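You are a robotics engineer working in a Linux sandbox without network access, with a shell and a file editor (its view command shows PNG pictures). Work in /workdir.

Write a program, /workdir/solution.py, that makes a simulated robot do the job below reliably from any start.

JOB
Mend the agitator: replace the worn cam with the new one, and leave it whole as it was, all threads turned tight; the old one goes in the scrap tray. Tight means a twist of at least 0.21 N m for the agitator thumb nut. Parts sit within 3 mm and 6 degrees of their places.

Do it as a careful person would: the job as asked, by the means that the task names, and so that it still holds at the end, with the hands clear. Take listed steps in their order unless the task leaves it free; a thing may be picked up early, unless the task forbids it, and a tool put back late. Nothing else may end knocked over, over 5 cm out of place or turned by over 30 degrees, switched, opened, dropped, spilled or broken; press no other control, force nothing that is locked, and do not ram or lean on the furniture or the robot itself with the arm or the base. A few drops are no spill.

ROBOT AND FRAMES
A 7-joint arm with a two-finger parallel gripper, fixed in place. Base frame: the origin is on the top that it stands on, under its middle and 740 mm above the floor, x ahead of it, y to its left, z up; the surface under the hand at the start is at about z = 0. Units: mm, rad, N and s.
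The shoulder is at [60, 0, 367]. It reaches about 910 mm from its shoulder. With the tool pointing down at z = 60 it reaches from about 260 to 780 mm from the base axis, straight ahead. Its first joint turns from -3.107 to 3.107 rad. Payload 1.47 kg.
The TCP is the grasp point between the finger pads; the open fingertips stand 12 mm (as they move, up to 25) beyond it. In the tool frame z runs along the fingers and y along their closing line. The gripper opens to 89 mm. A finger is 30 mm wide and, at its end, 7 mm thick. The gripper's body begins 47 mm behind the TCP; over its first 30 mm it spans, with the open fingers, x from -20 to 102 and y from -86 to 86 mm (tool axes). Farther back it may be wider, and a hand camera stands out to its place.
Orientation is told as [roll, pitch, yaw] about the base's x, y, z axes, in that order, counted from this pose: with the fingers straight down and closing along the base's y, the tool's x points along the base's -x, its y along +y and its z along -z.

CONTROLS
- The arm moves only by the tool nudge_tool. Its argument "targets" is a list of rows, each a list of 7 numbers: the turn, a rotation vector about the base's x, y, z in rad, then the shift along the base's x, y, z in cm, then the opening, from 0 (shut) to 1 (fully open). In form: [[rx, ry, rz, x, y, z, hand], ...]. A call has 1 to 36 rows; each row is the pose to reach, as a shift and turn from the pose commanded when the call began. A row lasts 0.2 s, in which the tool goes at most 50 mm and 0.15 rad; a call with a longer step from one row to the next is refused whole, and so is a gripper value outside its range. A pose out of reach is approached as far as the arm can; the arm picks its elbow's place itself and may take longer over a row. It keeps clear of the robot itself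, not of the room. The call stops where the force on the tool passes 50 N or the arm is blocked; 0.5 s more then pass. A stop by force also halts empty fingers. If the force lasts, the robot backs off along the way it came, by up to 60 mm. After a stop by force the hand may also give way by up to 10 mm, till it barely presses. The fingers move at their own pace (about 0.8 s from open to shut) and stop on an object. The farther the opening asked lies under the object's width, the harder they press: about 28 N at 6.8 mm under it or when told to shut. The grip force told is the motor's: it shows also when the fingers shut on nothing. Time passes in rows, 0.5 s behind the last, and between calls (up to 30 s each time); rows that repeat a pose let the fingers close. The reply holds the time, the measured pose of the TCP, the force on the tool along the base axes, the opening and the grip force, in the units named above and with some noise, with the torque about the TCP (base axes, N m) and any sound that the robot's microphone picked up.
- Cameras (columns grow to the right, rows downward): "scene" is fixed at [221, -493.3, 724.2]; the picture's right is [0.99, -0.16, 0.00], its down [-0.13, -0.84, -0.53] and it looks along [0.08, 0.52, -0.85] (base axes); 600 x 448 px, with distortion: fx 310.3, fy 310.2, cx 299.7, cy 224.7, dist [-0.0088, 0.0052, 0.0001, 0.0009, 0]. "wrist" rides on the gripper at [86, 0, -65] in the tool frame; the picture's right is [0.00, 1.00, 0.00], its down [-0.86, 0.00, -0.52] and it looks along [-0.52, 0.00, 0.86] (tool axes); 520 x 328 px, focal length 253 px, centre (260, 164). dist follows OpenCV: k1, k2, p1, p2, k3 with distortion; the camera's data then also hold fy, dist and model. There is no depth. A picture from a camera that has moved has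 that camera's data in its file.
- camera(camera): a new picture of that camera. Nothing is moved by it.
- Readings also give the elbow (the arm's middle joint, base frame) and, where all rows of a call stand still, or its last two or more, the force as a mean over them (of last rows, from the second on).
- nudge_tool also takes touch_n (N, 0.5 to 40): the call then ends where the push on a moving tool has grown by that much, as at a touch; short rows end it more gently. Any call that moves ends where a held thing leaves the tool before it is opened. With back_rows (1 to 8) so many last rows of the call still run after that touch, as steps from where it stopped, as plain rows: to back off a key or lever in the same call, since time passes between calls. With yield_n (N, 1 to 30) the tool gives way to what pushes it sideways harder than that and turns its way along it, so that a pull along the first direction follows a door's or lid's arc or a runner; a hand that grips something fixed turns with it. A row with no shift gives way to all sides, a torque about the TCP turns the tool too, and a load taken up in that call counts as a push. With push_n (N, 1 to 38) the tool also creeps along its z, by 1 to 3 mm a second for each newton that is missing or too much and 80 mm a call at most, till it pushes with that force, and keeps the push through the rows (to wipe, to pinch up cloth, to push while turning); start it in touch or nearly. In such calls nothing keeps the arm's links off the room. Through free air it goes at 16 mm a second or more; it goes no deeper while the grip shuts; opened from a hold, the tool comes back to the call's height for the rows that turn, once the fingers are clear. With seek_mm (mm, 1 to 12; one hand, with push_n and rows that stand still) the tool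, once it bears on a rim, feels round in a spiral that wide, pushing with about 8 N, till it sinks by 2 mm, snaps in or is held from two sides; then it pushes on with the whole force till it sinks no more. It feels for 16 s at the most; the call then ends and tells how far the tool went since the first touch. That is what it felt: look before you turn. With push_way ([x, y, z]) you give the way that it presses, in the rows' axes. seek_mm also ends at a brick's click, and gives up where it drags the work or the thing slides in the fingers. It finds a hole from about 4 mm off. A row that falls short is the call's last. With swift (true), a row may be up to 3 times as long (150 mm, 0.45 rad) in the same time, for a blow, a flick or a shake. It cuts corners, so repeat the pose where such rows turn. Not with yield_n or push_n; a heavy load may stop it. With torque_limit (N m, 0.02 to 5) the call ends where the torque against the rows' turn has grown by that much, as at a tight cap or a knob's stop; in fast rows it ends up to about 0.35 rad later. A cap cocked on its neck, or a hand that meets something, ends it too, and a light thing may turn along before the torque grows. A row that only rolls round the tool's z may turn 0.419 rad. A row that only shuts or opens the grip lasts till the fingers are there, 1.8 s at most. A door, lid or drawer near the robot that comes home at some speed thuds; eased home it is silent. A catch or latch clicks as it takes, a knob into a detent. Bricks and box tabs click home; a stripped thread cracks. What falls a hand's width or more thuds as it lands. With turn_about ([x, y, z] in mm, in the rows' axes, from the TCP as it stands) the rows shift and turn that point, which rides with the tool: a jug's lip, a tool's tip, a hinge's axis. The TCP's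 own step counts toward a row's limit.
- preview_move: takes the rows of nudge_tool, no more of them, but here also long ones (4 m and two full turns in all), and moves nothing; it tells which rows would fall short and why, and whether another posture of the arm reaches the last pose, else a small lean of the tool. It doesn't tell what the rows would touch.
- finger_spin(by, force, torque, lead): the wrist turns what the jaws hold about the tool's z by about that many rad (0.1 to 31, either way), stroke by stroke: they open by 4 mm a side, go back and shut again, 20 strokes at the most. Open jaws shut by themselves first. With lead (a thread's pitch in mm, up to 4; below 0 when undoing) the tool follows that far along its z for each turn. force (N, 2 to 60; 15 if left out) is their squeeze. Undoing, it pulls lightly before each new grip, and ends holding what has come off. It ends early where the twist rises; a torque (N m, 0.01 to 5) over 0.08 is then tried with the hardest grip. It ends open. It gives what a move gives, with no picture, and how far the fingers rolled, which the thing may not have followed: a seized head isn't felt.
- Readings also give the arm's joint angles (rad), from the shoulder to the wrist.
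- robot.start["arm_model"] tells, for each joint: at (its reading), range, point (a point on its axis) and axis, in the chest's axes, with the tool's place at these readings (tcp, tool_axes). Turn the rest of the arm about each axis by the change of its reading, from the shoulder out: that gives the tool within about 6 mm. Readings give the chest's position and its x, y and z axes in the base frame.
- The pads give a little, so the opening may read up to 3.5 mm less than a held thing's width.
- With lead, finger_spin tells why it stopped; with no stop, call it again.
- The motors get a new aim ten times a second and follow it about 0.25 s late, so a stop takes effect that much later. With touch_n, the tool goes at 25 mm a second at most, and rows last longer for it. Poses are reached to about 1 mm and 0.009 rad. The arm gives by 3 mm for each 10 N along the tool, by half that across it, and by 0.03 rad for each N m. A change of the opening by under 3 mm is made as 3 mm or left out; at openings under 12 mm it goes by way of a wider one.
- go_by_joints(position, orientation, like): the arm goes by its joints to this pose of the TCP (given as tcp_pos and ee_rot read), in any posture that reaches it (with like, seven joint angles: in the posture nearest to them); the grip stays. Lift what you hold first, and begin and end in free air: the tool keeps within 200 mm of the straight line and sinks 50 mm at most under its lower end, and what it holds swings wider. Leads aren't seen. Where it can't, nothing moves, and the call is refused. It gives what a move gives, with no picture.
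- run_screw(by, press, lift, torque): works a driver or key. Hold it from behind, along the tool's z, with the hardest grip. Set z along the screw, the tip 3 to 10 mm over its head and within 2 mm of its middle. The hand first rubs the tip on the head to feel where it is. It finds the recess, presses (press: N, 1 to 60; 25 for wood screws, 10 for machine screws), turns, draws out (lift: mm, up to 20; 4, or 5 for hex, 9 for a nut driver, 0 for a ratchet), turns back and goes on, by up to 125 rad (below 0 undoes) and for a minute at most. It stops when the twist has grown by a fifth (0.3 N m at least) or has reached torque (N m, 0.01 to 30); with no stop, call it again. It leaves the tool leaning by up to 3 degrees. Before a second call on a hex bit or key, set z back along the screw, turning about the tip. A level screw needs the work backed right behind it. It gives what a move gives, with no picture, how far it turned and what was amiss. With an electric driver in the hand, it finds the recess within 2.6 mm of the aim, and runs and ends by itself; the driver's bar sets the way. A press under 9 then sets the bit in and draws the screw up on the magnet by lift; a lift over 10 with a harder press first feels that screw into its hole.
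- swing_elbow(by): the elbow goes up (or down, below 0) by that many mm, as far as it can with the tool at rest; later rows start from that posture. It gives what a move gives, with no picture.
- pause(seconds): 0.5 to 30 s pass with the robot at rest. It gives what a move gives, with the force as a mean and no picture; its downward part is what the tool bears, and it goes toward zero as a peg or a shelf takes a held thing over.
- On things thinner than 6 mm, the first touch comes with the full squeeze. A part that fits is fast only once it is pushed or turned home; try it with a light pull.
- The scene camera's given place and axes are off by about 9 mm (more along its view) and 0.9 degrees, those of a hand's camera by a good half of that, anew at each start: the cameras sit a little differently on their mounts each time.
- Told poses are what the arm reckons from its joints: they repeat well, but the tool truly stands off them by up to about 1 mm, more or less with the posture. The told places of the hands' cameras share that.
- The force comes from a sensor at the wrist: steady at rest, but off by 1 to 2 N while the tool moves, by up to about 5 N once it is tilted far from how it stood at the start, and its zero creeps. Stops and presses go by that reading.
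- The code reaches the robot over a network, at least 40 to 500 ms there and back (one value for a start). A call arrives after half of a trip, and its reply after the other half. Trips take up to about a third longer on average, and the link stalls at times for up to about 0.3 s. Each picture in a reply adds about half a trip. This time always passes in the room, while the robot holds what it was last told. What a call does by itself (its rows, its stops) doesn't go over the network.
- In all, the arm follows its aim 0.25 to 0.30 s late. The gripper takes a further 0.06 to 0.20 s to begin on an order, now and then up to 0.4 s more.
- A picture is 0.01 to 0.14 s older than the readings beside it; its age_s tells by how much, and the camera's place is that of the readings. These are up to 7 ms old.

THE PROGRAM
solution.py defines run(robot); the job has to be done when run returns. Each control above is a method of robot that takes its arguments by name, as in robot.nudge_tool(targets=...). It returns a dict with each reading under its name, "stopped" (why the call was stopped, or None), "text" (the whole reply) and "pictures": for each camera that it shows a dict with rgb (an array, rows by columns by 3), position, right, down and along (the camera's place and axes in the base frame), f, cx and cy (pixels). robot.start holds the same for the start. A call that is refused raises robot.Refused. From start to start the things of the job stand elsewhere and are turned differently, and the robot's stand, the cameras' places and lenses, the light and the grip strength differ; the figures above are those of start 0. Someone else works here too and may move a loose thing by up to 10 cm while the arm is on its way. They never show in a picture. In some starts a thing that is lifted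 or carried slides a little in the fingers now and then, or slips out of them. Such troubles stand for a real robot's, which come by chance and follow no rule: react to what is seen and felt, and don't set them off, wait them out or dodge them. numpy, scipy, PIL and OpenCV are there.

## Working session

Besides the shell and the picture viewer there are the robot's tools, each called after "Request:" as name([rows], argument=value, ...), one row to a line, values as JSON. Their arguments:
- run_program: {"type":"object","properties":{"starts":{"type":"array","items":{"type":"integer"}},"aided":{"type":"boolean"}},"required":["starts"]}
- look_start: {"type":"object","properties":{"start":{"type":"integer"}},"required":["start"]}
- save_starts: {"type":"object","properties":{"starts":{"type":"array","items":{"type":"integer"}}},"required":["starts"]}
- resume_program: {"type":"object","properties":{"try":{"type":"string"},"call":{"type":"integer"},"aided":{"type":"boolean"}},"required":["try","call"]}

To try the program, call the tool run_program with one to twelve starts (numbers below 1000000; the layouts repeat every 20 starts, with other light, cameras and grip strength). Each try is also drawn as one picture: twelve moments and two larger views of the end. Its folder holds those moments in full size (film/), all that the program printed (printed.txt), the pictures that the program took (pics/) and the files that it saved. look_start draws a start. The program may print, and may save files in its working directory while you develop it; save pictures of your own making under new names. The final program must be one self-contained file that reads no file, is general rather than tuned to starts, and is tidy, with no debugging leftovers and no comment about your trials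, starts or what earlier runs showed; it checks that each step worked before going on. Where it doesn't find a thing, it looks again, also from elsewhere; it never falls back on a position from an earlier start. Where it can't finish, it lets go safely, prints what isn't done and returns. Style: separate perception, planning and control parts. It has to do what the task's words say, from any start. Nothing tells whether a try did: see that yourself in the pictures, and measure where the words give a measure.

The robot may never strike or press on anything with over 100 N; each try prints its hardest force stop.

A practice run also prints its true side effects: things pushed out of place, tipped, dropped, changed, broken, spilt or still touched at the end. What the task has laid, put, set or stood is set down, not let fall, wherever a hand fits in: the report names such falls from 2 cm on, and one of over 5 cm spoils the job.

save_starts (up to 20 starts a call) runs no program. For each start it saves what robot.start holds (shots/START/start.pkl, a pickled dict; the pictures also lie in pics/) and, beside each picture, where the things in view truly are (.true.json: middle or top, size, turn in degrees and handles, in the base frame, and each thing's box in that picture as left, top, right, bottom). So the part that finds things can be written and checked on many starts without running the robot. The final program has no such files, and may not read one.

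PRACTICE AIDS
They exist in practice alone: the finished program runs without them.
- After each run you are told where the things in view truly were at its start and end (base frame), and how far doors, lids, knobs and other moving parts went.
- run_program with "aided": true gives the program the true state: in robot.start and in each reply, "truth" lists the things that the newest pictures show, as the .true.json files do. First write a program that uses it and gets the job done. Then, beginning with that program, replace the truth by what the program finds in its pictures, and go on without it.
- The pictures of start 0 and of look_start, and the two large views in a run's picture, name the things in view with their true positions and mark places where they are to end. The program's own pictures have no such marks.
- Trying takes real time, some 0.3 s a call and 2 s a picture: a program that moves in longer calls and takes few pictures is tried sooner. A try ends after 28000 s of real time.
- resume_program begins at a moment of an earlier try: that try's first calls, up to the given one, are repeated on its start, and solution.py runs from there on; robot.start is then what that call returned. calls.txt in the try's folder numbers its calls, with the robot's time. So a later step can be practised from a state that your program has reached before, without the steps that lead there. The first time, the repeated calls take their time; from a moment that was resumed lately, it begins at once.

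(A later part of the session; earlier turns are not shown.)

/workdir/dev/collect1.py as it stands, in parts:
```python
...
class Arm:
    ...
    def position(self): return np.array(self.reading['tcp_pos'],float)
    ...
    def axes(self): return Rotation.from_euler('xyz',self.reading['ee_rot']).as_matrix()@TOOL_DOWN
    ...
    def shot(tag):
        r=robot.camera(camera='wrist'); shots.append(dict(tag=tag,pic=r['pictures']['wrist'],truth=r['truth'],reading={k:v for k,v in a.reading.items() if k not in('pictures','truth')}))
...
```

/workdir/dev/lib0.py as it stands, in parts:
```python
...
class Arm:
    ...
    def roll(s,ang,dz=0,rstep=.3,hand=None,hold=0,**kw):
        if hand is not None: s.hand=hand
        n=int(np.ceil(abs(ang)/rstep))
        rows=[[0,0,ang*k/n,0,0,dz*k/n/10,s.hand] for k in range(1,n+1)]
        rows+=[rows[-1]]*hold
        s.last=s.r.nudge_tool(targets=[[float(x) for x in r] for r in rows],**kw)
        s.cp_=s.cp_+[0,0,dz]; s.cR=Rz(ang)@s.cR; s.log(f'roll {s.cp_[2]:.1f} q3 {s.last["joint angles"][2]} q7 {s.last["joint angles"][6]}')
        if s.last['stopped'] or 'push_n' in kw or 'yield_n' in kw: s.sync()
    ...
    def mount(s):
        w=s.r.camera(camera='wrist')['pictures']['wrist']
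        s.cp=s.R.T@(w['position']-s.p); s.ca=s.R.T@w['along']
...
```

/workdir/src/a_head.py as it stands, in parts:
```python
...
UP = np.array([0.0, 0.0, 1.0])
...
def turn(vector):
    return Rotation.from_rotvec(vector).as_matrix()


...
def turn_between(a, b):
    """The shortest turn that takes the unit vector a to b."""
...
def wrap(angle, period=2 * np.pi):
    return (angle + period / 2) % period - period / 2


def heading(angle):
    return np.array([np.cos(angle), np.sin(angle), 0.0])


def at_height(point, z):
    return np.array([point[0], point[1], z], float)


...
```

Request:
run_program(starts=[2,3,4,15,16,18,19], aided=true)

```text
start 2: the program ran to its end; ended at 29 s after 22 calls; force stops 0; side effects: none; picture: runs/013_start2/film.png
truly, at the start (base frame, mm): agitator base middle [318.0, -560.0, 86.0], turned -90.0 degrees; agitator auger middle [318.0, -560.0, 131.0], turned -90.0 degrees; new cam middle [232.0, -766.0, 17.0], turned -20.0 degrees; softener cup middle [318.0, -560.0, 214.0], turned -90.0 degrees; scrap top [279.0, -259.0, 4.0], turned -55.0 degrees; scrap tray middle [279.0, -259.0, 15.0], turned -55.0 degrees
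truly, at the end (base frame, mm): agitator base middle [318.0, -560.0, 86.0], turned -90.0 degrees; agitator auger middle [318.0, -560.0, 131.0], turned -90.0 degrees; new cam middle [232.0, -766.0, 17.0], turned -20.0 degrees; softener cup middle [318.0, -560.0, 214.0], turned -90.0 degrees; scrap top [279.0, -259.0, 4.0], turned -55.0 degrees; scrap tray middle [279.0, -259.0, 15.0], turned -55.0 degrees
2.0 [317.7, -559.8, 418.8] [-0.977, 0.56, -0.269, 1.025, 0.136, 1.573, 2.133] None []
joints 3.1 [318.0, -560.1, 420.5] [-1.138, 0.55, 0.002, 1.019, -0.007, 1.571, 2.203]
4.2 [317.6, -560.2, 419.7] [-1.138, 0.552, 0.002, 1.019, -0.005, 1.571, 2.201] None []
7.5 [318.0, -560.1, 420.2] [-1.241, 0.56, 0.173, 1.012, -0.093, 1.578, 0.796] None []
10.8 [318.4, -560.0, 419.6] [-1.382, 0.579, 0.417, 1.018, -0.223, 1.585, -0.642] None []
14.0 [318.2, -559.9, 419.6] [-1.506, 0.621, 0.648, 1.012, -0.358, 1.607, -2.028] None []
15.9 [318.3, -559.5, 285.1] [-1.587, 0.616, 0.621, 1.422, -0.372, 1.222, -1.785] None []
19.9 [277.3, -578.8, 290.0] [-1.398, 0.552, 0.25, 1.41, -0.138, 1.199, 0.007] None []
21.7 [359.2, -541.2, 289.6] [-1.293, 0.559, 0.307, 1.408, -0.171, 1.201, 0.171] None []
23.2 [299.0, -518.7, 290.0] [-1.388, 0.38, 0.293, 1.669, -0.117, 1.108, 0.077] None []
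24.6 [317.4, -559.9, 279.9] [-1.342, 0.553, 0.269, 1.438, -0.15, 1.171, 0.086] None []
28.7 [318.0, -559.8, 285.2] [-1.11, 0.532, -0.04, 1.436, 0.023, 1.171, 1.986] None []

start 3: the program ran to its end; ended at 36 s after 22 calls; force stops 0; side effects: none; picture: runs/013_start3/film.png
truly, at the start (base frame, mm): agitator base middle [490.0, -268.0, 86.0], turned -180.0 degrees; agitator auger middle [490.0, -268.0, 131.0], turned -180.0 degrees; new cam middle [309.0, -202.0, 17.0], turned -31.0 degrees; softener cup middle [490.0, -268.0, 214.0], turned -180.0 degrees; scrap top [755.0, -163.0, 4.0], turned 161.0 degrees
truly, at the end (base frame, mm): agitator base middle [490.0, -268.0, 86.0], turned -180.0 degrees; agitator auger middle [490.0, -268.0, 131.0], turned -180.0 degrees; new cam middle [309.0, -202.0, 17.0], turned -31.0 degrees; softener cup middle [490.0, -268.0, 214.0], turned -180.0 degrees; scrap top [755.0, -163.0, 4.0], turned 161.0 degrees; scrap tray middle [755.0, -163.0, 15.0], turned 161.0 degrees; leaflet middle [250.0, -528.0, 133.0], turned 174.0 degrees
3.1 [490.1, -267.7, 420.4] [1.375, -0.525, -1.583, 1.63, -0.527, 1.517, -1.82] None []
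joints 6.3 [490.0, -268.1, 420.3] [-0.485, 0.094, -0.075, 1.662, 0.003, 1.384, -2.201]
7.5 [490.0, -268.1, 420.2] [-0.483, 0.093, -0.075, 1.663, 0.003, 1.384, -2.201] None []
11.1 [489.7, -268.4, 419.5] [-0.428, 0.094, -0.136, 1.663, 0.009, 1.384, -0.757] None []
14.9 [489.8, -267.9, 420.2] [-0.368, 0.094, -0.199, 1.665, 0.017, 1.384, 0.735] None []
18.5 [489.8, -268.0, 419.9] [-0.309, 0.096, -0.264, 1.663, 0.024, 1.386, 2.182] None []
20.7 [489.9, -267.8, 284.2] [-0.316, 0.168, -0.253, 1.969, 0.045, 1.011, 1.97] None []
25.2 [466.3, -306.5, 290.3] [-0.494, 0.164, -0.161, 1.951, 0.031, 1.028, -0.112] None []
27.4 [513.8, -230.0, 290.0] [-0.475, 0.162, 0.007, 1.951, -0.002, 1.026, 0.093] None []
29.3 [451.5, -243.6, 290.1] [-0.52, 0.01, -0.038, 2.14, 0.002, 0.99, 0.002] None []
31.1 [490.2, -268.0, 279.5] [-0.518, 0.169, -0.04, 1.976, 0.009, 0.997, -0.003] None []
35.5 [489.6, -267.5, 285.0] [-0.637, 0.162, 0.084, 1.969, -0.01, 1.012, -1.993] None []

start 4: the program ran to its end; ended at 36 s after 22 calls; force stops 0; side effects: none; picture: runs/013_start4/film.png
truly, at the start (base frame, mm): agitator base middle [465.0, 15.0, 86.0], turned -135.0 degrees; agitator auger middle [465.0, 15.0, 131.0], turned -135.0 degrees; new cam middle [309.0, -147.0, 17.0], turned -114.0 degrees; softener cup middle [465.0, 15.0, 214.0], turned -135.0 degrees; scrap top [720.0, 259.0, 4.0], turned -111.0 degrees
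truly, at the end (base frame, mm): agitator base middle [465.0, 15.0, 86.0], turned -135.0 degrees; agitator auger middle [465.0, 15.0, 131.0], turned -135.0 degrees; new cam middle [309.0, -147.0, 17.0], turned -114.0 degrees; softener cup middle [465.0, 15.0, 214.0], turned -135.0 degrees; scrap top [720.0, 259.0, 4.0], turned -111.0 degrees; scrap tray middle [720.0, 259.0, 15.0], turned -111.0 degrees
2.7 [465.3, 14.6, 419.9] [0.312, -0.255, -0.241, 2.03, -0.059, 1.365, -2.149] None []
joints 4.0 [464.9, 14.7, 419.7] [0.056, -0.248, -0.017, 2.033, -0.003, 1.361, -2.201]
5.4 [464.9, 14.8, 419.8] [0.059, -0.248, -0.019, 2.033, -0.003, 1.361, -2.199] None []
9.3 [465.2, 14.7, 419.5] [-0.084, -0.25, 0.106, 2.033, 0.024, 1.36, -0.775] None []
13.1 [465.2, 14.8, 419.5] [-0.236, -0.257, 0.239, 2.033, 0.059, 1.36, 0.702] None []
17.1 [464.9, 15.4, 419.7] [-0.45, -0.278, 0.422, 2.033, 0.117, 1.365, 2.096] None []
19.6 [465.0, 15.1, 284.7] [-0.412, -0.18, 0.436, 2.344, 0.089, 0.963, 1.932] None []
24.4 [466.4, -30.4, 289.8] [-0.265, -0.166, 0.182, 2.33, 0.04, 0.974, -0.145] None []
26.7 [463.3, 60.6, 289.9] [-0.166, -0.171, 0.304, 2.328, 0.059, 0.974, 0.065] None []
28.7 [419.8, 13.3, 289.5] [-0.194, -0.335, 0.218, 2.484, 0.087, 0.984, -0.07] None []
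30.8 [465.2, 14.9, 280.0] [-0.204, -0.161, 0.234, 2.353, 0.045, 0.944, -0.037] None []
35.4 [465.1, 15.2, 285.4] [-0.028, -0.166, 0.063, 2.344, 0.016, 0.96, -2.014] None []

start 15: the program crashed; ended at 2 s after 2 calls; force stops 0; side effects: none; picture: runs/013_start15/film.png
truly, at the start (base frame, mm): agitator base middle [168.0, -260.0, 86.0], turned -90.0 degrees; agitator auger middle [168.0, -260.0, 131.0], turned -90.0 degrees; new cam middle [202.0, -430.0, 17.0], turned 176.0 degrees; softener cup middle [168.0, -260.0, 214.0], turned -90.0 degrees; scrap top [267.0, -7.0, 4.0], turned -109.0 degrees
truly, at the end (base frame, mm): agitator base middle [168.0, -260.0, 86.0], turned -90.0 degrees; agitator auger middle [168.0, -260.0, 131.0], turned -90.0 degrees; new cam middle [202.0, -430.0, 17.0], turned 176.0 degrees; softener cup middle [168.0, -260.0, 214.0], turned -90.0 degrees; scrap top [267.0, -7.0, 4.0], turned -109.0 degrees
2.2 [167.9, -259.7, 419.6] [-1.733, -0.75, 0.377, 2.354, 0.253, 1.504, 1.908] None []
Traceback (most recent call last):
  File "solution.py", line 118, in run
    a.reading=robot.go_by_joints(position=list(map(float,top)),orientation=[0,0,float(wrap(y+sg*2.2))],like=[float(bearing(c)),q[1],0,q[3],0,q[5],float(-sg*2.2)])
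              ~~~~~~~~~~~~~~~~~~^^^^^^^^^^^^^^^^^^^^^^^^^^^^^^^^^^^^^^^^^^^^^^^^^^^^^^^^^^^^^^^^^^^^^^^^^^^^^^^^^^^^^^^^^^^^^^^^^^^^^^^^^^^^^^^^^^^^^^^^^^^^^^^^^^
Refused: it found no way there; nothing moved

start 16: the program ran to its end; ended at 28 s after 22 calls; force stops 0; side effects: none; picture: runs/013_start16/film.png
truly, at the start (base frame, mm): agitator base middle [560.0, 318.0, 86.0], turned 0.0 degrees; agitator auger middle [560.0, 318.0, 131.0], turned 0.0 degrees; new cam middle [761.0, 131.0, 17.0], turned 91.0 degrees; softener cup middle [560.0, 318.0, 214.0], turned 0.0 degrees; scrap top [316.0, 296.0, 4.0], turned 16.0 degrees
truly, at the end (base frame, mm): agitator base middle [560.0, 318.0, 86.0], turned 0.0 degrees; agitator auger middle [560.0, 318.0, 131.0], turned 0.0 degrees; new cam middle [761.0, 131.0, 17.0], turned 91.0 degrees; softener cup middle [560.0, 318.0, 214.0], turned 0.0 degrees; scrap top [316.0, 296.0, 4.0], turned 16.0 degrees; scrap tray middle [316.0, 296.0, 15.0], turned 16.0 degrees; leaflet middle [844.0, 587.0, 133.0], turned -10.0 degrees
3.0 [559.9, 318.0, 419.8] [0.703, 0.436, -0.197, 1.204, 0.086, 1.51, -2.248] None []
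joints 4.0 [559.9, 317.5, 420.0] [0.557, 0.429, 0.01, 1.206, -0.003, 1.508, -2.199]
5.1 [559.8, 317.8, 419.6] [0.559, 0.431, 0.01, 1.204, -0.002, 1.508, -2.199] None []
8.2 [560.1, 317.6, 420.1] [0.674, 0.431, -0.155, 1.208, 0.066, 1.504, -0.784] None []
11.3 [559.5, 317.8, 419.7] [0.836, 0.449, -0.387, 1.211, 0.166, 1.51, 0.661] None []
14.4 [560.0, 317.7, 420.0] [0.984, 0.487, -0.614, 1.204, 0.271, 1.527, 2.047] None []
16.1 [559.8, 318.3, 284.5] [1.0, 0.504, -0.545, 1.562, 0.274, 1.154, 1.836] None []
20.1 [583.8, 279.6, 290.4] [0.682, 0.457, -0.237, 1.55, 0.11, 1.147, -0.143] None []
21.6 [535.6, 355.9, 290.1] [0.794, 0.456, -0.188, 1.548, 0.089, 1.147, 0.021] None []
22.9 [521.8, 293.5, 290.0] [0.754, 0.293, -0.209, 1.782, 0.068, 1.072, -0.045] None []
24.2 [560.1, 318.2, 279.6] [0.766, 0.463, -0.246, 1.574, 0.12, 1.121, -0.075] None []
28.1 [559.5, 317.9, 285.2] [0.485, 0.445, 0.099, 1.574, -0.047, 1.122, -1.967] None []

start 18: the program ran to its end; ended at 29 s after 22 calls; force stops 0; side effects: none; picture: runs/013_start18/film.png
truly, at the start (base frame, mm): agitator base middle [318.0, -160.0, 86.0], turned -90.0 degrees; agitator auger middle [318.0, -160.0, 131.0], turned -90.0 degrees; new cam middle [226.0, -436.0, 17.0], turned 51.0 degrees; softener cup middle [318.0, -160.0, 214.0], turned -90.0 degrees; scrap top [389.0, 196.0, 4.0], turned -88.0 degrees
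truly, at the end (base frame, mm): agitator base middle [318.0, -160.0, 86.0], turned -90.0 degrees; agitator auger middle [318.0, -160.0, 131.0], turned -90.0 degrees; new cam middle [226.0, -436.0, 17.0], turned 51.0 degrees; softener cup middle [318.0, -160.0, 214.0], turned -90.0 degrees; scrap top [389.0, 196.0, 4.0], turned -88.0 degrees
3.0 [317.6, -159.9, 419.6] [0.745, -1.042, -0.756, 2.253, -0.642, 1.74, -1.47] None []
joints 4.8 [317.7, -159.8, 419.7] [-0.234, -0.625, -0.232, 2.314, -0.14, 1.44, -2.054]
5.8 [317.7, -159.8, 419.7] [-0.23, -0.627, -0.234, 2.314, -0.141, 1.44, -2.053] None []
8.9 [317.8, -159.6, 419.4] [-0.574, -0.604, 0.016, 2.318, 0.007, 1.428, -0.756] None []
11.9 [317.9, -159.7, 419.9] [-0.929, -0.63, 0.272, 2.309, 0.159, 1.447, 0.579] None []
15.0 [318.0, -159.9, 419.9] [-1.306, -0.728, 0.52, 2.299, 0.339, 1.504, 1.831] None []
16.6 [317.8, -159.3, 284.4] [-1.229, -0.66, 0.621, 2.644, 0.414, 1.096, 1.646] None []
20.5 [294.3, -198.1, 290.0] [-0.88, -0.538, 0.164, 2.641, 0.099, 1.033, -0.232] None []
22.0 [341.7, -121.4, 290.0] [-0.752, -0.56, 0.321, 2.639, 0.195, 1.047, -0.019] None []
23.6 [279.5, -136.3, 289.6] [-0.99, -0.803, 0.393, 2.763, 0.307, 1.157, -0.278] None []
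24.9 [318.1, -159.7, 279.7] [-1.031, -0.586, 0.45, 2.663, 0.286, 1.035, -0.241] None []
28.7 [318.1, -160.3, 284.9] [-0.616, -0.536, 0.058, 2.658, 0.035, 1.019, -2.03] None []

start 19: the program ran to its end; ended at 28 s after 22 calls; force stops 0; side effects: none; picture: runs/013_start19/film.png
truly, at the start (base frame, mm): agitator base middle [218.0, -260.0, 86.0], turned -90.0 degrees; agitator auger middle [218.0, -260.0, 131.0], turned -90.0 degrees; new cam middle [209.0, -514.0, 17.0], turned -65.0 degrees; softener cup middle [218.0, -260.0, 214.0], turned -90.0 degrees; scrap top [304.0, -23.0, 4.0], turned -81.0 degrees
truly, at the end (base frame, mm): agitator base middle [218.0, -260.0, 86.0], turned -90.0 degrees; agitator auger middle [218.0, -260.0, 131.0], turned -90.0 degrees; new cam middle [209.0, -514.0, 17.0], turned -65.0 degrees; softener cup middle [218.0, -260.0, 214.0], turned -90.0 degrees; scrap top [304.0, -23.0, 4.0], turned -81.0 degrees; scrap tray middle [304.0, -23.0, 15.0], turned -81.0 degrees
1.6 [217.3, -259.8, 419.8] [-1.29, -0.614, 0.194, 2.311, 0.112, 1.436, 2.08] None []
joints 2.8 [218.3, -260.0, 419.8] [-1.025, -0.595, 0.002, 2.309, 0.0, 1.429, 2.204]
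3.8 [218.4, -259.9, 420.0] [-1.026, -0.597, 0.002, 2.309, 0.002, 1.429, 2.203] None []
7.0 [218.4, -259.7, 419.7] [-0.682, -0.621, -0.248, 2.309, -0.145, 1.442, 0.904] None []
10.3 [218.1, -260.1, 419.6] [-0.312, -0.712, -0.499, 2.299, -0.318, 1.494, -0.405] None []
13.5 [218.1, -259.8, 419.8] [0.077, -0.899, -0.696, 2.274, -0.529, 1.625, -1.611] None []
15.3 [218.0, -259.5, 285.0] [0.005, -0.876, -0.895, 2.608, -0.681, 1.264, -1.4] None []
19.4 [179.5, -283.8, 289.6] [-0.476, -0.651, -0.637, 2.618, -0.412, 1.11, 0.213] None []
21.0 [256.5, -236.6, 289.7] [-0.361, -0.59, -0.478, 2.628, -0.295, 1.07, 0.403] None []
22.4 [194.9, -221.4, 290.0] [-0.489, -0.827, -0.483, 2.751, -0.375, 1.183, 0.344] None []
23.9 [218.1, -260.0, 279.6] [-0.408, -0.623, -0.579, 2.653, -0.372, 1.063, 0.318] None []
27.9 [218.2, -260.0, 285.3] [-0.843, -0.545, -0.171, 2.658, -0.103, 1.021, 2.087] None []
```

```bash
cd /workdir && cat > dev/t_map.py <<'E'
import pickle,sys
exec(open('src/a_head.py').read())
def proj(p,P):
    c=(P-p['position'])@np.array([p['right'],p['down'],p['along']]).T
    z=np.maximum(c[...,2],1e-3)
    return np.stack([c[...,0]/z*p['f']+p['cx'],c[...,1]/z*p['f']+p['cy']],-1)
rows=[]
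for s in (3,4,18,19):
    sh=pickle.load(open(f'runs/013_start{s}/shots.pkl','rb'))
    c=np.array([t for t in sh[0]['truth'] if t['name']=='agitator base'][0]['centre'])
    g=np.arange(-600,600,3.); X,Y=np.meshgrid(c[0]+g,c[1]-g); P=np.stack([X,Y,0*X],-1)
    row=[]
    for x in sh[:4]:
        uv=proj(x['pic'],P).astype(np.float32)
        row.append(cv2.remap(x['pic']['rgb'],uv[...,0],uv[...,1],cv2.INTER_LINEAR))
    rows.append(np.hstack(row))
cv2.imwrite('dev/v.png',np.vstack(rows)[...,::-1])
E
python3 dev/t_map.py
```

```text
(no output)
```

View /workdir/dev/v.png

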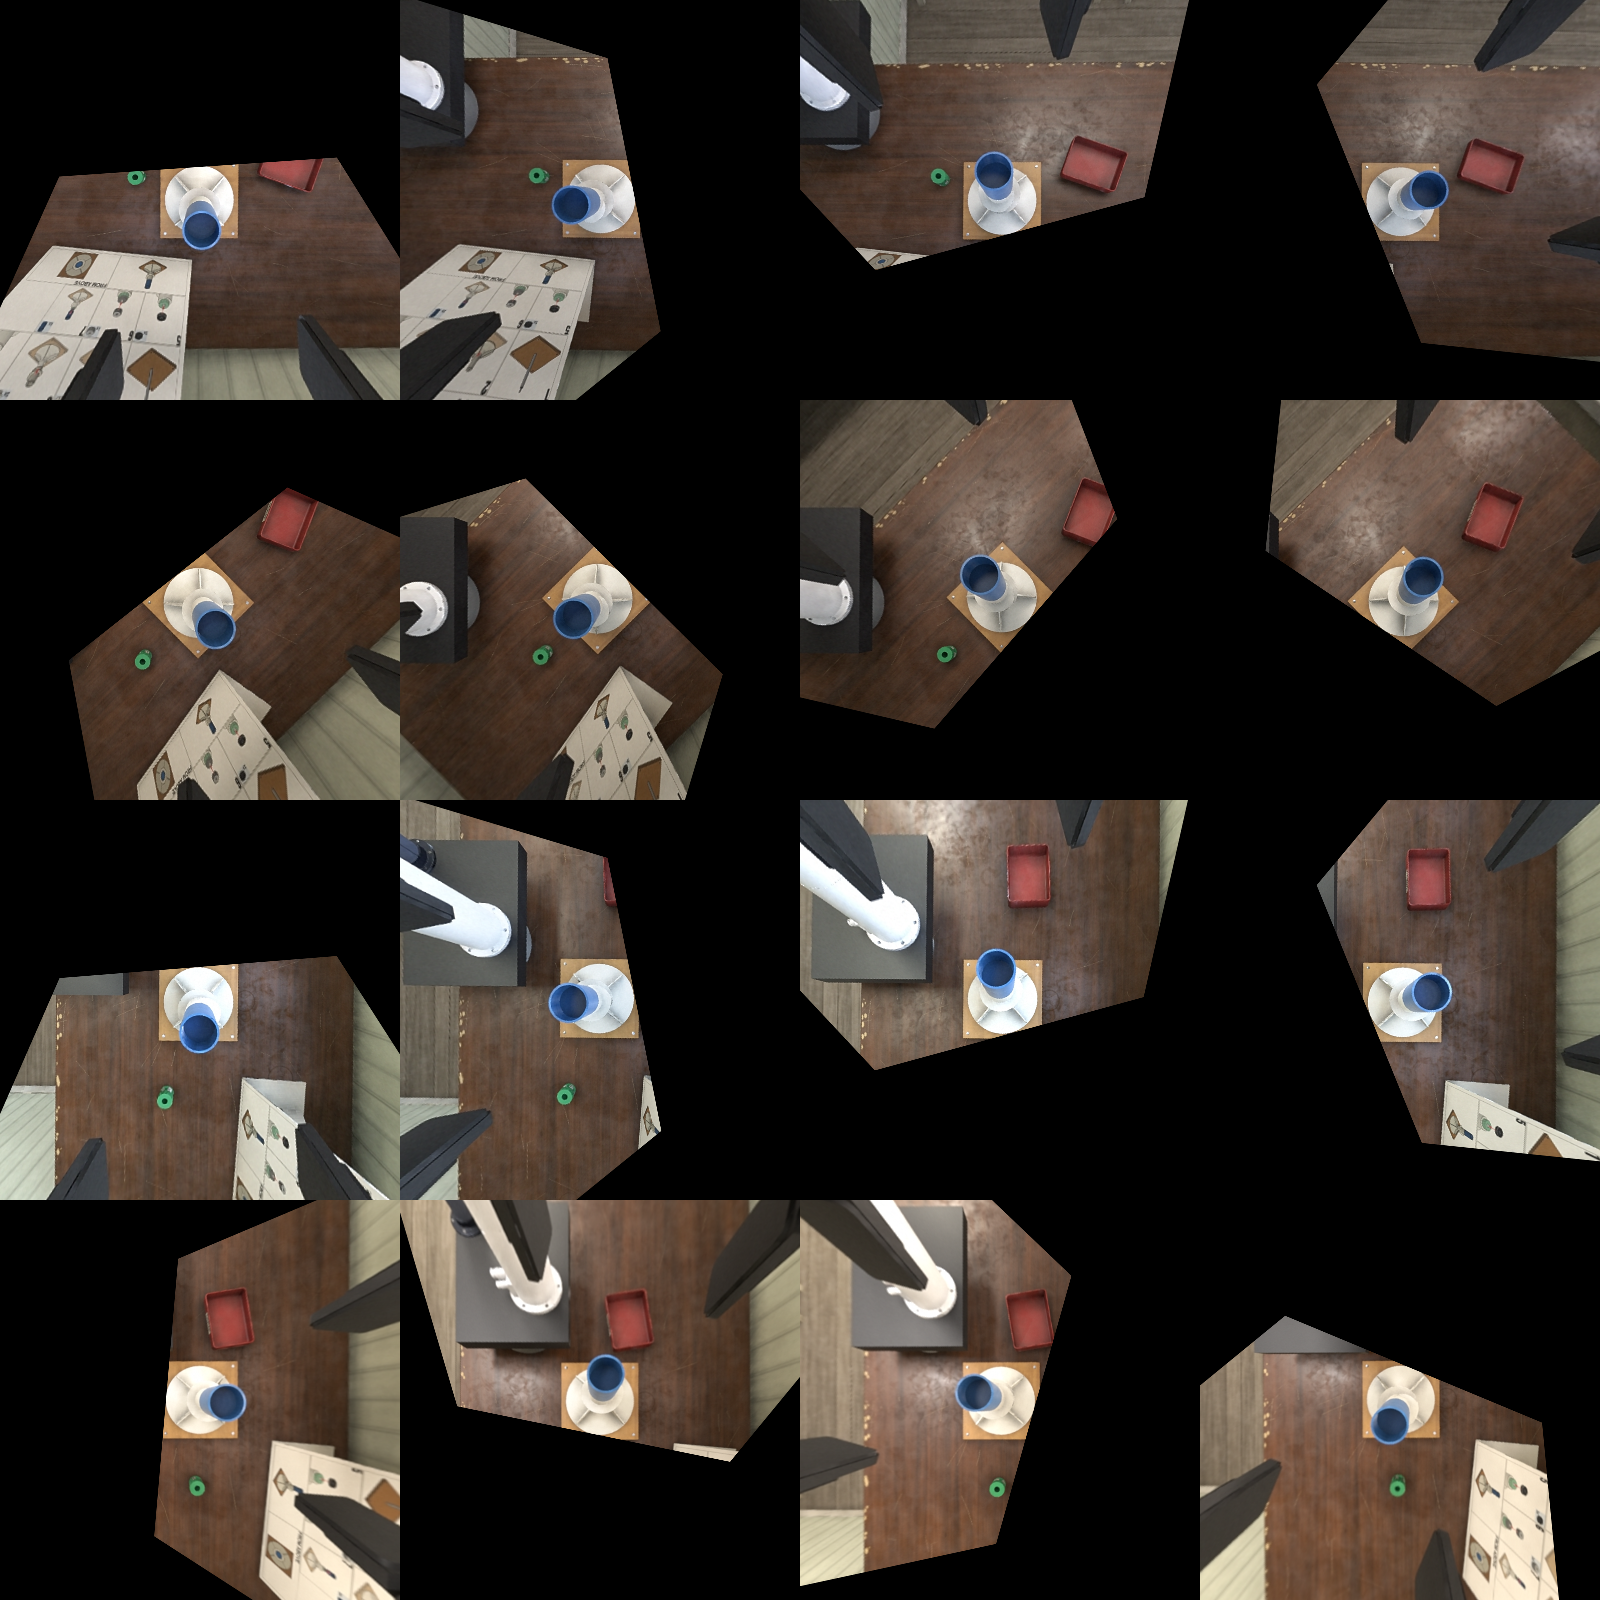

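```bash
cd /workdir && cat > src/b_picture.py <<'E'
# ======================================================================================
# Perception: pictures
# ======================================================================================

# Hue range (degrees), saturation range and value range of each colour.
COLOURS = {
    "blue": ((190, 240), (0.36, 1.0), (0.06, 1.0)),
    "green": ((110, 175), (0.30, 1.0), (0.08, 1.0)),
    "ochre": ((31, 60), (0.55, 1.0), (0.15, 1.0)),
    "red": ((-25, 9), (0.45, 1.0), (0.12, 1.0)),
    "board": ((20, 50), (0.33, 0.85), (0.33, 1.0)),
    "white": ((-180, 180), (0.0, 0.28), (0.36, 1.0)),
}


class Picture:
    """A picture with its camera; mount corrects the told camera (turn, shift) in its own axes."""

    def __init__(self, shot, mount=None):
        self.shot = shot
        self.rgb = np.asarray(shot["rgb"], np.float32) / 255.0
        self.height, self.width = self.rgb.shape[:2]
        self.focal = np.array([shot["f"], shot.get("fy", shot["f"])])
        self.middle = np.array([shot["cx"], shot["cy"]]) - 0.5
        self.hsv = cv2.cvtColor(cv2.GaussianBlur(self.rgb, (0, 0), 0.8), cv2.COLOR_RGB2HSV)
        self.smooth = cv2.GaussianBlur(self.rgb, (0, 0), 0.6)
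        self.remount(np.zeros(6) if mount is None else mount)

    def remount(self, mount):
        told = np.array([self.shot["right"], self.shot["down"], self.shot["along"]], float).T
        self.axes = told @ turn(mount[:3])
        self.position = np.array(self.shot["position"], float) + told @ mount[3:]

    def project(self, points):
        local = (points - self.position) @ self.axes
        return local[..., :2] / np.maximum(local[..., 2:], 1e-3) * self.focal + self.middle

    def on_level(self, pixels, z):
        """Where the rays of pixels meet the height z."""
        slopes = (np.asarray(pixels, float) - self.middle) / self.focal
        rays = np.concatenate([slopes, np.ones_like(slopes[..., :1])], -1) @ self.axes.T
        return self.position + rays * (z - self.position[2]) / np.minimum(rays[..., 2:], -1e-3)

    def shows(self, pixels, margin=1.0):
        u, v = pixels[..., 0], pixels[..., 1]
        return ((u >= margin) & (u <= self.width - 1 - margin)
                & (v >= margin) & (v <= self.height - 1 - margin))

    def mask(self, colour):
        (hue0, hue1), (sat0, sat1), (val0, val1) = COLOURS[colour]
        hue, sat, val = np.moveaxis(self.hsv, -1, 0)
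        return (((hue - hue0) % 360 <= hue1 - hue0) & (sat >= sat0) & (sat <= sat1 + 1e-3)
                & (val >= val0) & (val <= val1 + 1e-3))


def sample(image, pixels):
    """An image's values at a 2-d array of pixels."""
    pixels = np.clip(pixels, -10, 2000).astype(np.float32)
    return cv2.remap(image.astype(np.float32, copy=False), pixels[..., 0], pixels[..., 1],
                     cv2.INTER_LINEAR, borderMode=cv2.BORDER_REPLICATE)


def circle(middle, axis, radius, count=48):
    angles = np.arange(count) * 2 * np.pi / count
    frame = turn_between(UP, axis)
    return middle + radius * (np.outer(np.cos(angles), frame[:, 0])
                              + np.outer(np.sin(angles), frame[:, 1]))


def outward(loop):
    """The outward normals of a closed convex curve of pixels."""
    along = np.roll(loop, -1, 0) - np.roll(loop, 1, 0)
    normals = along[:, ::-1] * [1, -1] / (np.linalg.norm(along, axis=1, keepdims=True) + 1e-9)
    return normals * np.sign(np.sum(normals * (loop - loop.mean(0))))


def nearest_edges(picture, pixels, normals, reach):
    """The strongest edge within reach pixels along each normal: its pixels and its contrast."""
    step = 0.25
    offsets = np.arange(-reach - 1.0, reach + 1.0 + step / 2, step)
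    profiles = sample(picture.smooth, pixels[:, None] + offsets[:, None] * normals[:, None])
    slope = ndimage.gaussian_filter1d(profiles, 2.0, axis=1, order=1, mode="nearest") / step
    strength = np.linalg.norm(slope, axis=2)[:, 3:-3]
    peaks = (strength[:, 1:-1] >= strength[:, :-2]) & (strength[:, 1:-1] > strength[:, 2:])
    best = np.argmax(strength[:, 1:-1] * peaks, axis=1) + 1
    rows = np.arange(len(pixels))
    before, peak, after = (strength[rows, best + k] for k in (-1, 0, 1))
    shift = np.clip(0.5 * (before - after) / np.minimum(before - 2 * peak + after, -1e-9), -1, 1)
    edges = pixels + (offsets[best + 3] + shift * step)[:, None] * normals
    return edges, peak * (peaks.any(axis=1) & picture.shows(pixels, reach + 2))


OUTLINE_WAYS = np.array([heading(a)[:2] for a in np.arange(32) * np.pi / 16])


def extent(pixels):
    """How far a set of pixels reaches in each of a fan of directions."""
    return (pixels @ OUTLINE_WAYS.T).max(axis=0)


def blobs(mask, least_area=12):
    """The pixels of each connected patch of a mask."""
    count, labels, stats, _ = cv2.connectedComponentsWithStats(mask.astype(np.uint8))
    return [np.argwhere(labels == k)[:, ::-1].astype(float)
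            for k in range(1, count) if stats[k, cv2.CC_STAT_AREA] >= least_area]


E
cat > dev/t_cal.py <<'E'
import pickle,sys
exec(open('src/a_head.py').read());exec(open('src/b_picture.py').read())
np.set_printoptions(precision=2,suppress=True,linewidth=200)
vis=[]
for s in (2,3,4,16,18,19):
    sh=pickle.load(open(f'runs/013_start{s}/shots.pkl','rb'))
    c=np.array([t for t in sh[0]['truth'] if t['name']=='agitator base'][0]['centre'])
    P=[Picture(x['pic']) for x in sh]
    ext=[]
    for p in P:
        m=ndimage.binary_opening(p.mask('blue'))
        u=p.project(at_height(c,230)); b=max(blobs(m),key=lambda b:(np.linalg.norm(b-u,axis=1)<30).sum()); ext.append(extent(b)+.5)
    def res(x):
        pts=np.vstack([circle(at_height(x[6:8],z),UP,29) for z in (176,252)]); r=[]
        for p,e in zip(P,ext):
            p.remount(x[:6]); r.append(extent(p.project(pts))-e)
        return np.concatenate(r+[x[:3]/.01,x[3:6]/5])
    o=least_squares(res,np.r_[np.zeros(6),c[:2]+5],loss='soft_l1',x_scale=[.01]*3+[1]*5); x=o.x
    print(s,'coarse',np.degrees(x[:3]),x[3:6],x[6:8]-c[:2],np.std(o.fun).round(2))
    x=np.r_[x,29,25.5,100,19,29,176]
    def rings(x): return [(x[8],252),(x[9],252),(x[10],x[11]),(x[12],x[13])]
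    for reach in (3,2,1.5):
        obs=[]
        for p in P:
            p.remount(x[:6])
            for k,(r,z) in enumerate(rings(x)):
                pts=circle(at_height(x[6:8],z),UP,r,72); px=p.project(pts); n=outward(px); e,w=nearest_edges(p,px,n,reach)
                ok=w>.03
                rad=(pts-at_height(x[6:8],z))/r; toc=at_height(p.position-pts.mean(0),0); toc/=np.linalg.norm(toc)
                if k==3: ok&=rad@toc>.6
                if k==2: ok&=rad@toc>-.6
                obs.append((p,k,e,n,ok))
        def res(x):
            r=[]
            for p in P: p.remount(x[:6])
            C=[circle(at_height(x[6:8],z),UP,r_,72) for r_,z in rings(x)]
            for p,k,e,n,ok in obs: r.append(((p.project(C[k])-e)*n).sum(1)[ok])
            return np.concatenate(r)
        o=least_squares(res,x,loss='cauchy',f_scale=.4,x_scale=[.01]*3+[1]*11); x=o.x
    print('   fine',np.degrees(x[:3]),x[3:6],x[6:8]-c[:2],x[8:],np.median(abs(o.fun)).round(2))
    pickle.dump(x,open(f'dev/cal{s}.pkl','wb'))
    if s in(3,18,19):
      for p in (P[1],P[5]):
        im=cv2.resize(p.shot['rgb'],None,fx=2,fy=2,interpolation=cv2.INTER_CUBIC)
        for q,k,e,n,ok in obs:
            if q is p:
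                for u in p.project(circle(at_height(x[6:8],rings(x)[k][1]),UP,rings(x)[k][0],72))[ok]: cv2.circle(im,tuple(np.round(u*2+.5).astype(int)),1,(255,0,0),-1)
        u=int(np.clip(p.project(at_height(c,200))[0]*2,280,760)); vis.append(im[:560,u-280:u+280])
cv2.imwrite('dev/v.png',np.vstack([np.hstack(vis[::2]),np.hstack(vis[1::2])])[...,::-1])
E
time python3 dev/t_cal.py
```

```text
2 coarse [ 3.37  0.35 -0.77] [ -5.87   7.89 -13.3 ] [0.81 0.89] 9.55
   fine [1.   0.04 0.11] [-4.75  1.38 -9.03] [0.25 0.52] [ 29.02  25.87  99.6   18.07  15.98 141.9 ] 0.47
3 coarse [-0.03  0.4   0.14] [-0.8   0.64 -8.13] [ 0.06 -0.25] 2.58
   fine [-0.9   0.52  0.12] [-1.49 -1.45 -6.51] [0.26 0.34] [ 28.97  25.78 100.02  20.03  28.94 176.77] 0.16
4 coarse [ 1.4  -0.27  0.09] [ 9.17  1.35 -2.14] [ 0.06 -0.3 ] 3.15
   fine [-0.3   0.14 -0.16] [ 7.53 -2.78  1.04] [0.08 0.36] [ 28.96  25.79  99.89  20.39  28.89 176.72] 0.14
16 coarse [ 3.22 -0.62 -0.25] [-0.42  9.66 -4.88] [0.03 1.06] 9.48
   fine [ 0.1  -0.74 -0.09] [-0.34  2.03  0.61] [0.22 0.09] [ 28.94  25.53 100.71  16.84  15.52 139.14] 0.27
18 coarse [ 0.29  0.41 -0.23] [ 3.73 -1.01 -2.42] [0.34 0.13] 2.29
   fine [-0.26  0.37 -0.36] [ 3.86 -2.21 -1.32] [ 0.16 -0.19] [ 29.05  25.84  99.98  20.35  28.76 175.78] 0.16
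19 coarse [ 2.91 -0.18  0.35] [  0.65  15.12 -14.98] [-0.14  1.34] 3.8
   fine [-0.33 -0.43  0.11] [ 1.4   6.31 -9.75] [-0.33  0.46] [ 29.08  25.63  99.8   21.61  28.5  175.85] 0.18
real	0m4.327s
user	0m7.974s
sys	0m0.100s
```

View /workdir/dev/v.png

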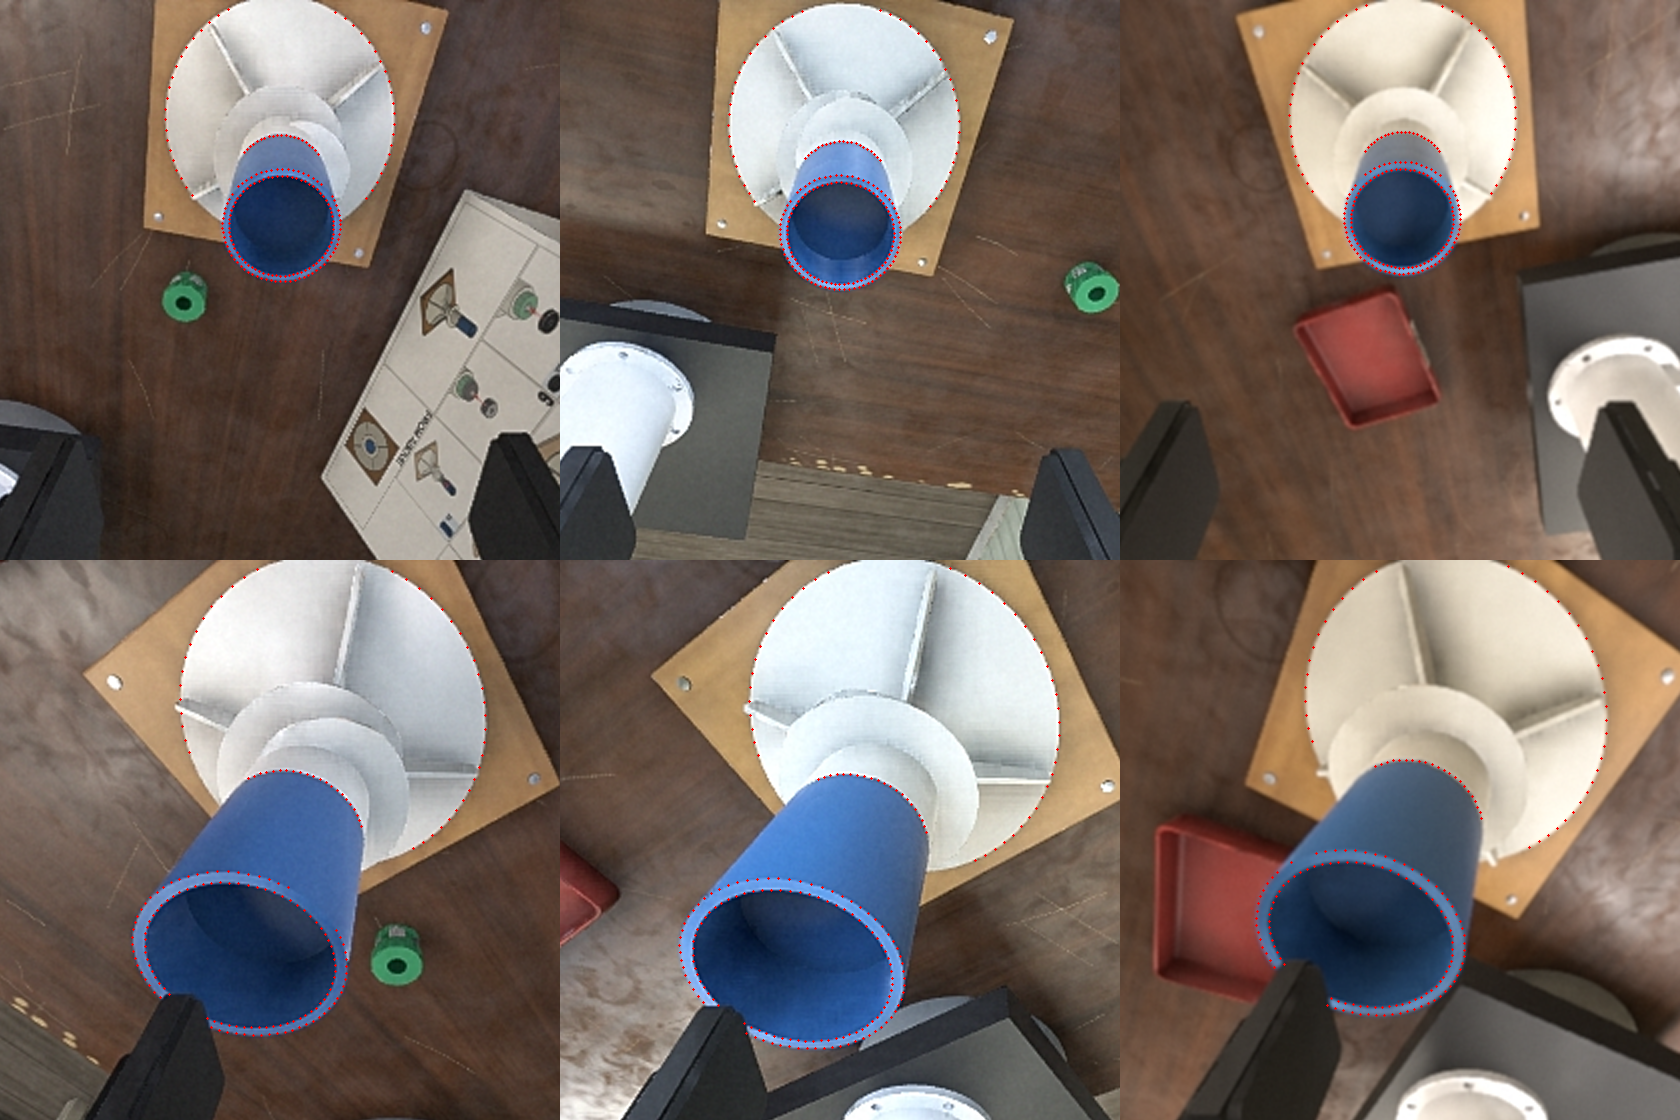

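```bash
cd /workdir && cat > dev/t_map.py <<'E'
import pickle,sys
exec(open('src/a_head.py').read());exec(open('src/b_picture.py').read())
np.set_printoptions(precision=2,suppress=True,linewidth=200)
rows=[];st=[]
for s in (2,3,4,16,18,19):
    sh=pickle.load(open(f'runs/013_start{s}/shots.pkl','rb')); x=pickle.load(open(f'dev/cal{s}.pkl','rb'))
    c=x[6:8]
    g=np.arange(-650,650,5.); X,Y=np.meshgrid(c[0]+g,c[1]-g); P=np.stack([X,Y,0*X],-1); rr=np.hypot(X-c[0],Y-c[1])
    bare=np.zeros(X.shape,int)
    for k in sh[:4]:
        p=Picture(k['pic'],x[:6]); uv=p.project(P); seen=p.shows(uv)
        wp=p.project(circle(at_height(c,35),UP,80)); white=np.median(sample(p.rgb,wp[None])[0][p.shows(wp)],axis=0)
        im=sample(cv2.GaussianBlur(p.rgb,(0,0),1.5),uv)/white*white.mean()
        h=cv2.cvtColor(im.astype(np.float32),cv2.COLOR_RGB2HSV); hue=wrap(h[...,0],360); red=im[...,0]-im[...,1]
        near=seen&(rr>170)&(rr<260)
        h0=np.median(hue[near]); r0=np.median(red[near]); print(s,white,h0.round(1),r0.round(3),np.median(h[near],axis=0)[1:])
        bare+=seen&(hue>h0-60)&(hue<h0+8)&(red>.45*r0)&(red<2.2*r0)
    rows.append(np.minimum(bare*100,255).astype(np.uint8))
    if s in (4,18,19):
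        p=Picture(sh[1]['pic'],x[:6]); g=np.arange(-260,260,2.); X,Y=np.meshgrid(g,-g); im=(sample(p.rgb,p.project(np.stack([X,Y,0*X+100],-1)))**.6*255).astype(np.uint8)
        im[30::50]=255; im[:,30::50]=255; st.append(im)
a=np.repeat(np.hstack(rows)[...,None],3,2)
cv2.imwrite('dev/v.png',np.vstack([a,cv2.resize(np.hstack(st),None,fx=2,fy=2)])[...,::-1])
E
python3 dev/t_map.py | awk 'NR%2==0'
```

```text
2 [0.78 0.73 0.65] 16.2 0.076 [0.33 0.32]
2 [0.72 0.69 0.64] 19.8 0.089 [0.39 0.35]
3 [0.76 0.76 0.75] 18.0 0.065 [0.28 0.32]
3 [0.71 0.72 0.73] 19.2 0.066 [0.28 0.34]
4 [0.72 0.71 0.66] 19.0 0.071 [0.35 0.31]
4 [0.73 0.71 0.66] 16.7 0.07 [0.28 0.35]
16 [0.68 0.65 0.62] 20.6 0.071 [0.32 0.42]
16 [0.81 0.76 0.7 ] 18.1 0.072 [0.38 0.28]
18 [0.83 0.86 0.86] 21.2 0.08 [0.35 0.38]
18 [0.88 0.89 0.86] 11.8 0.068 [0.23 0.37]
19 [0.91 0.87 0.78] 15.7 0.07 [0.3  0.35]
19 [0.9  0.85 0.76] 18.5 0.078 [0.31 0.39]
```

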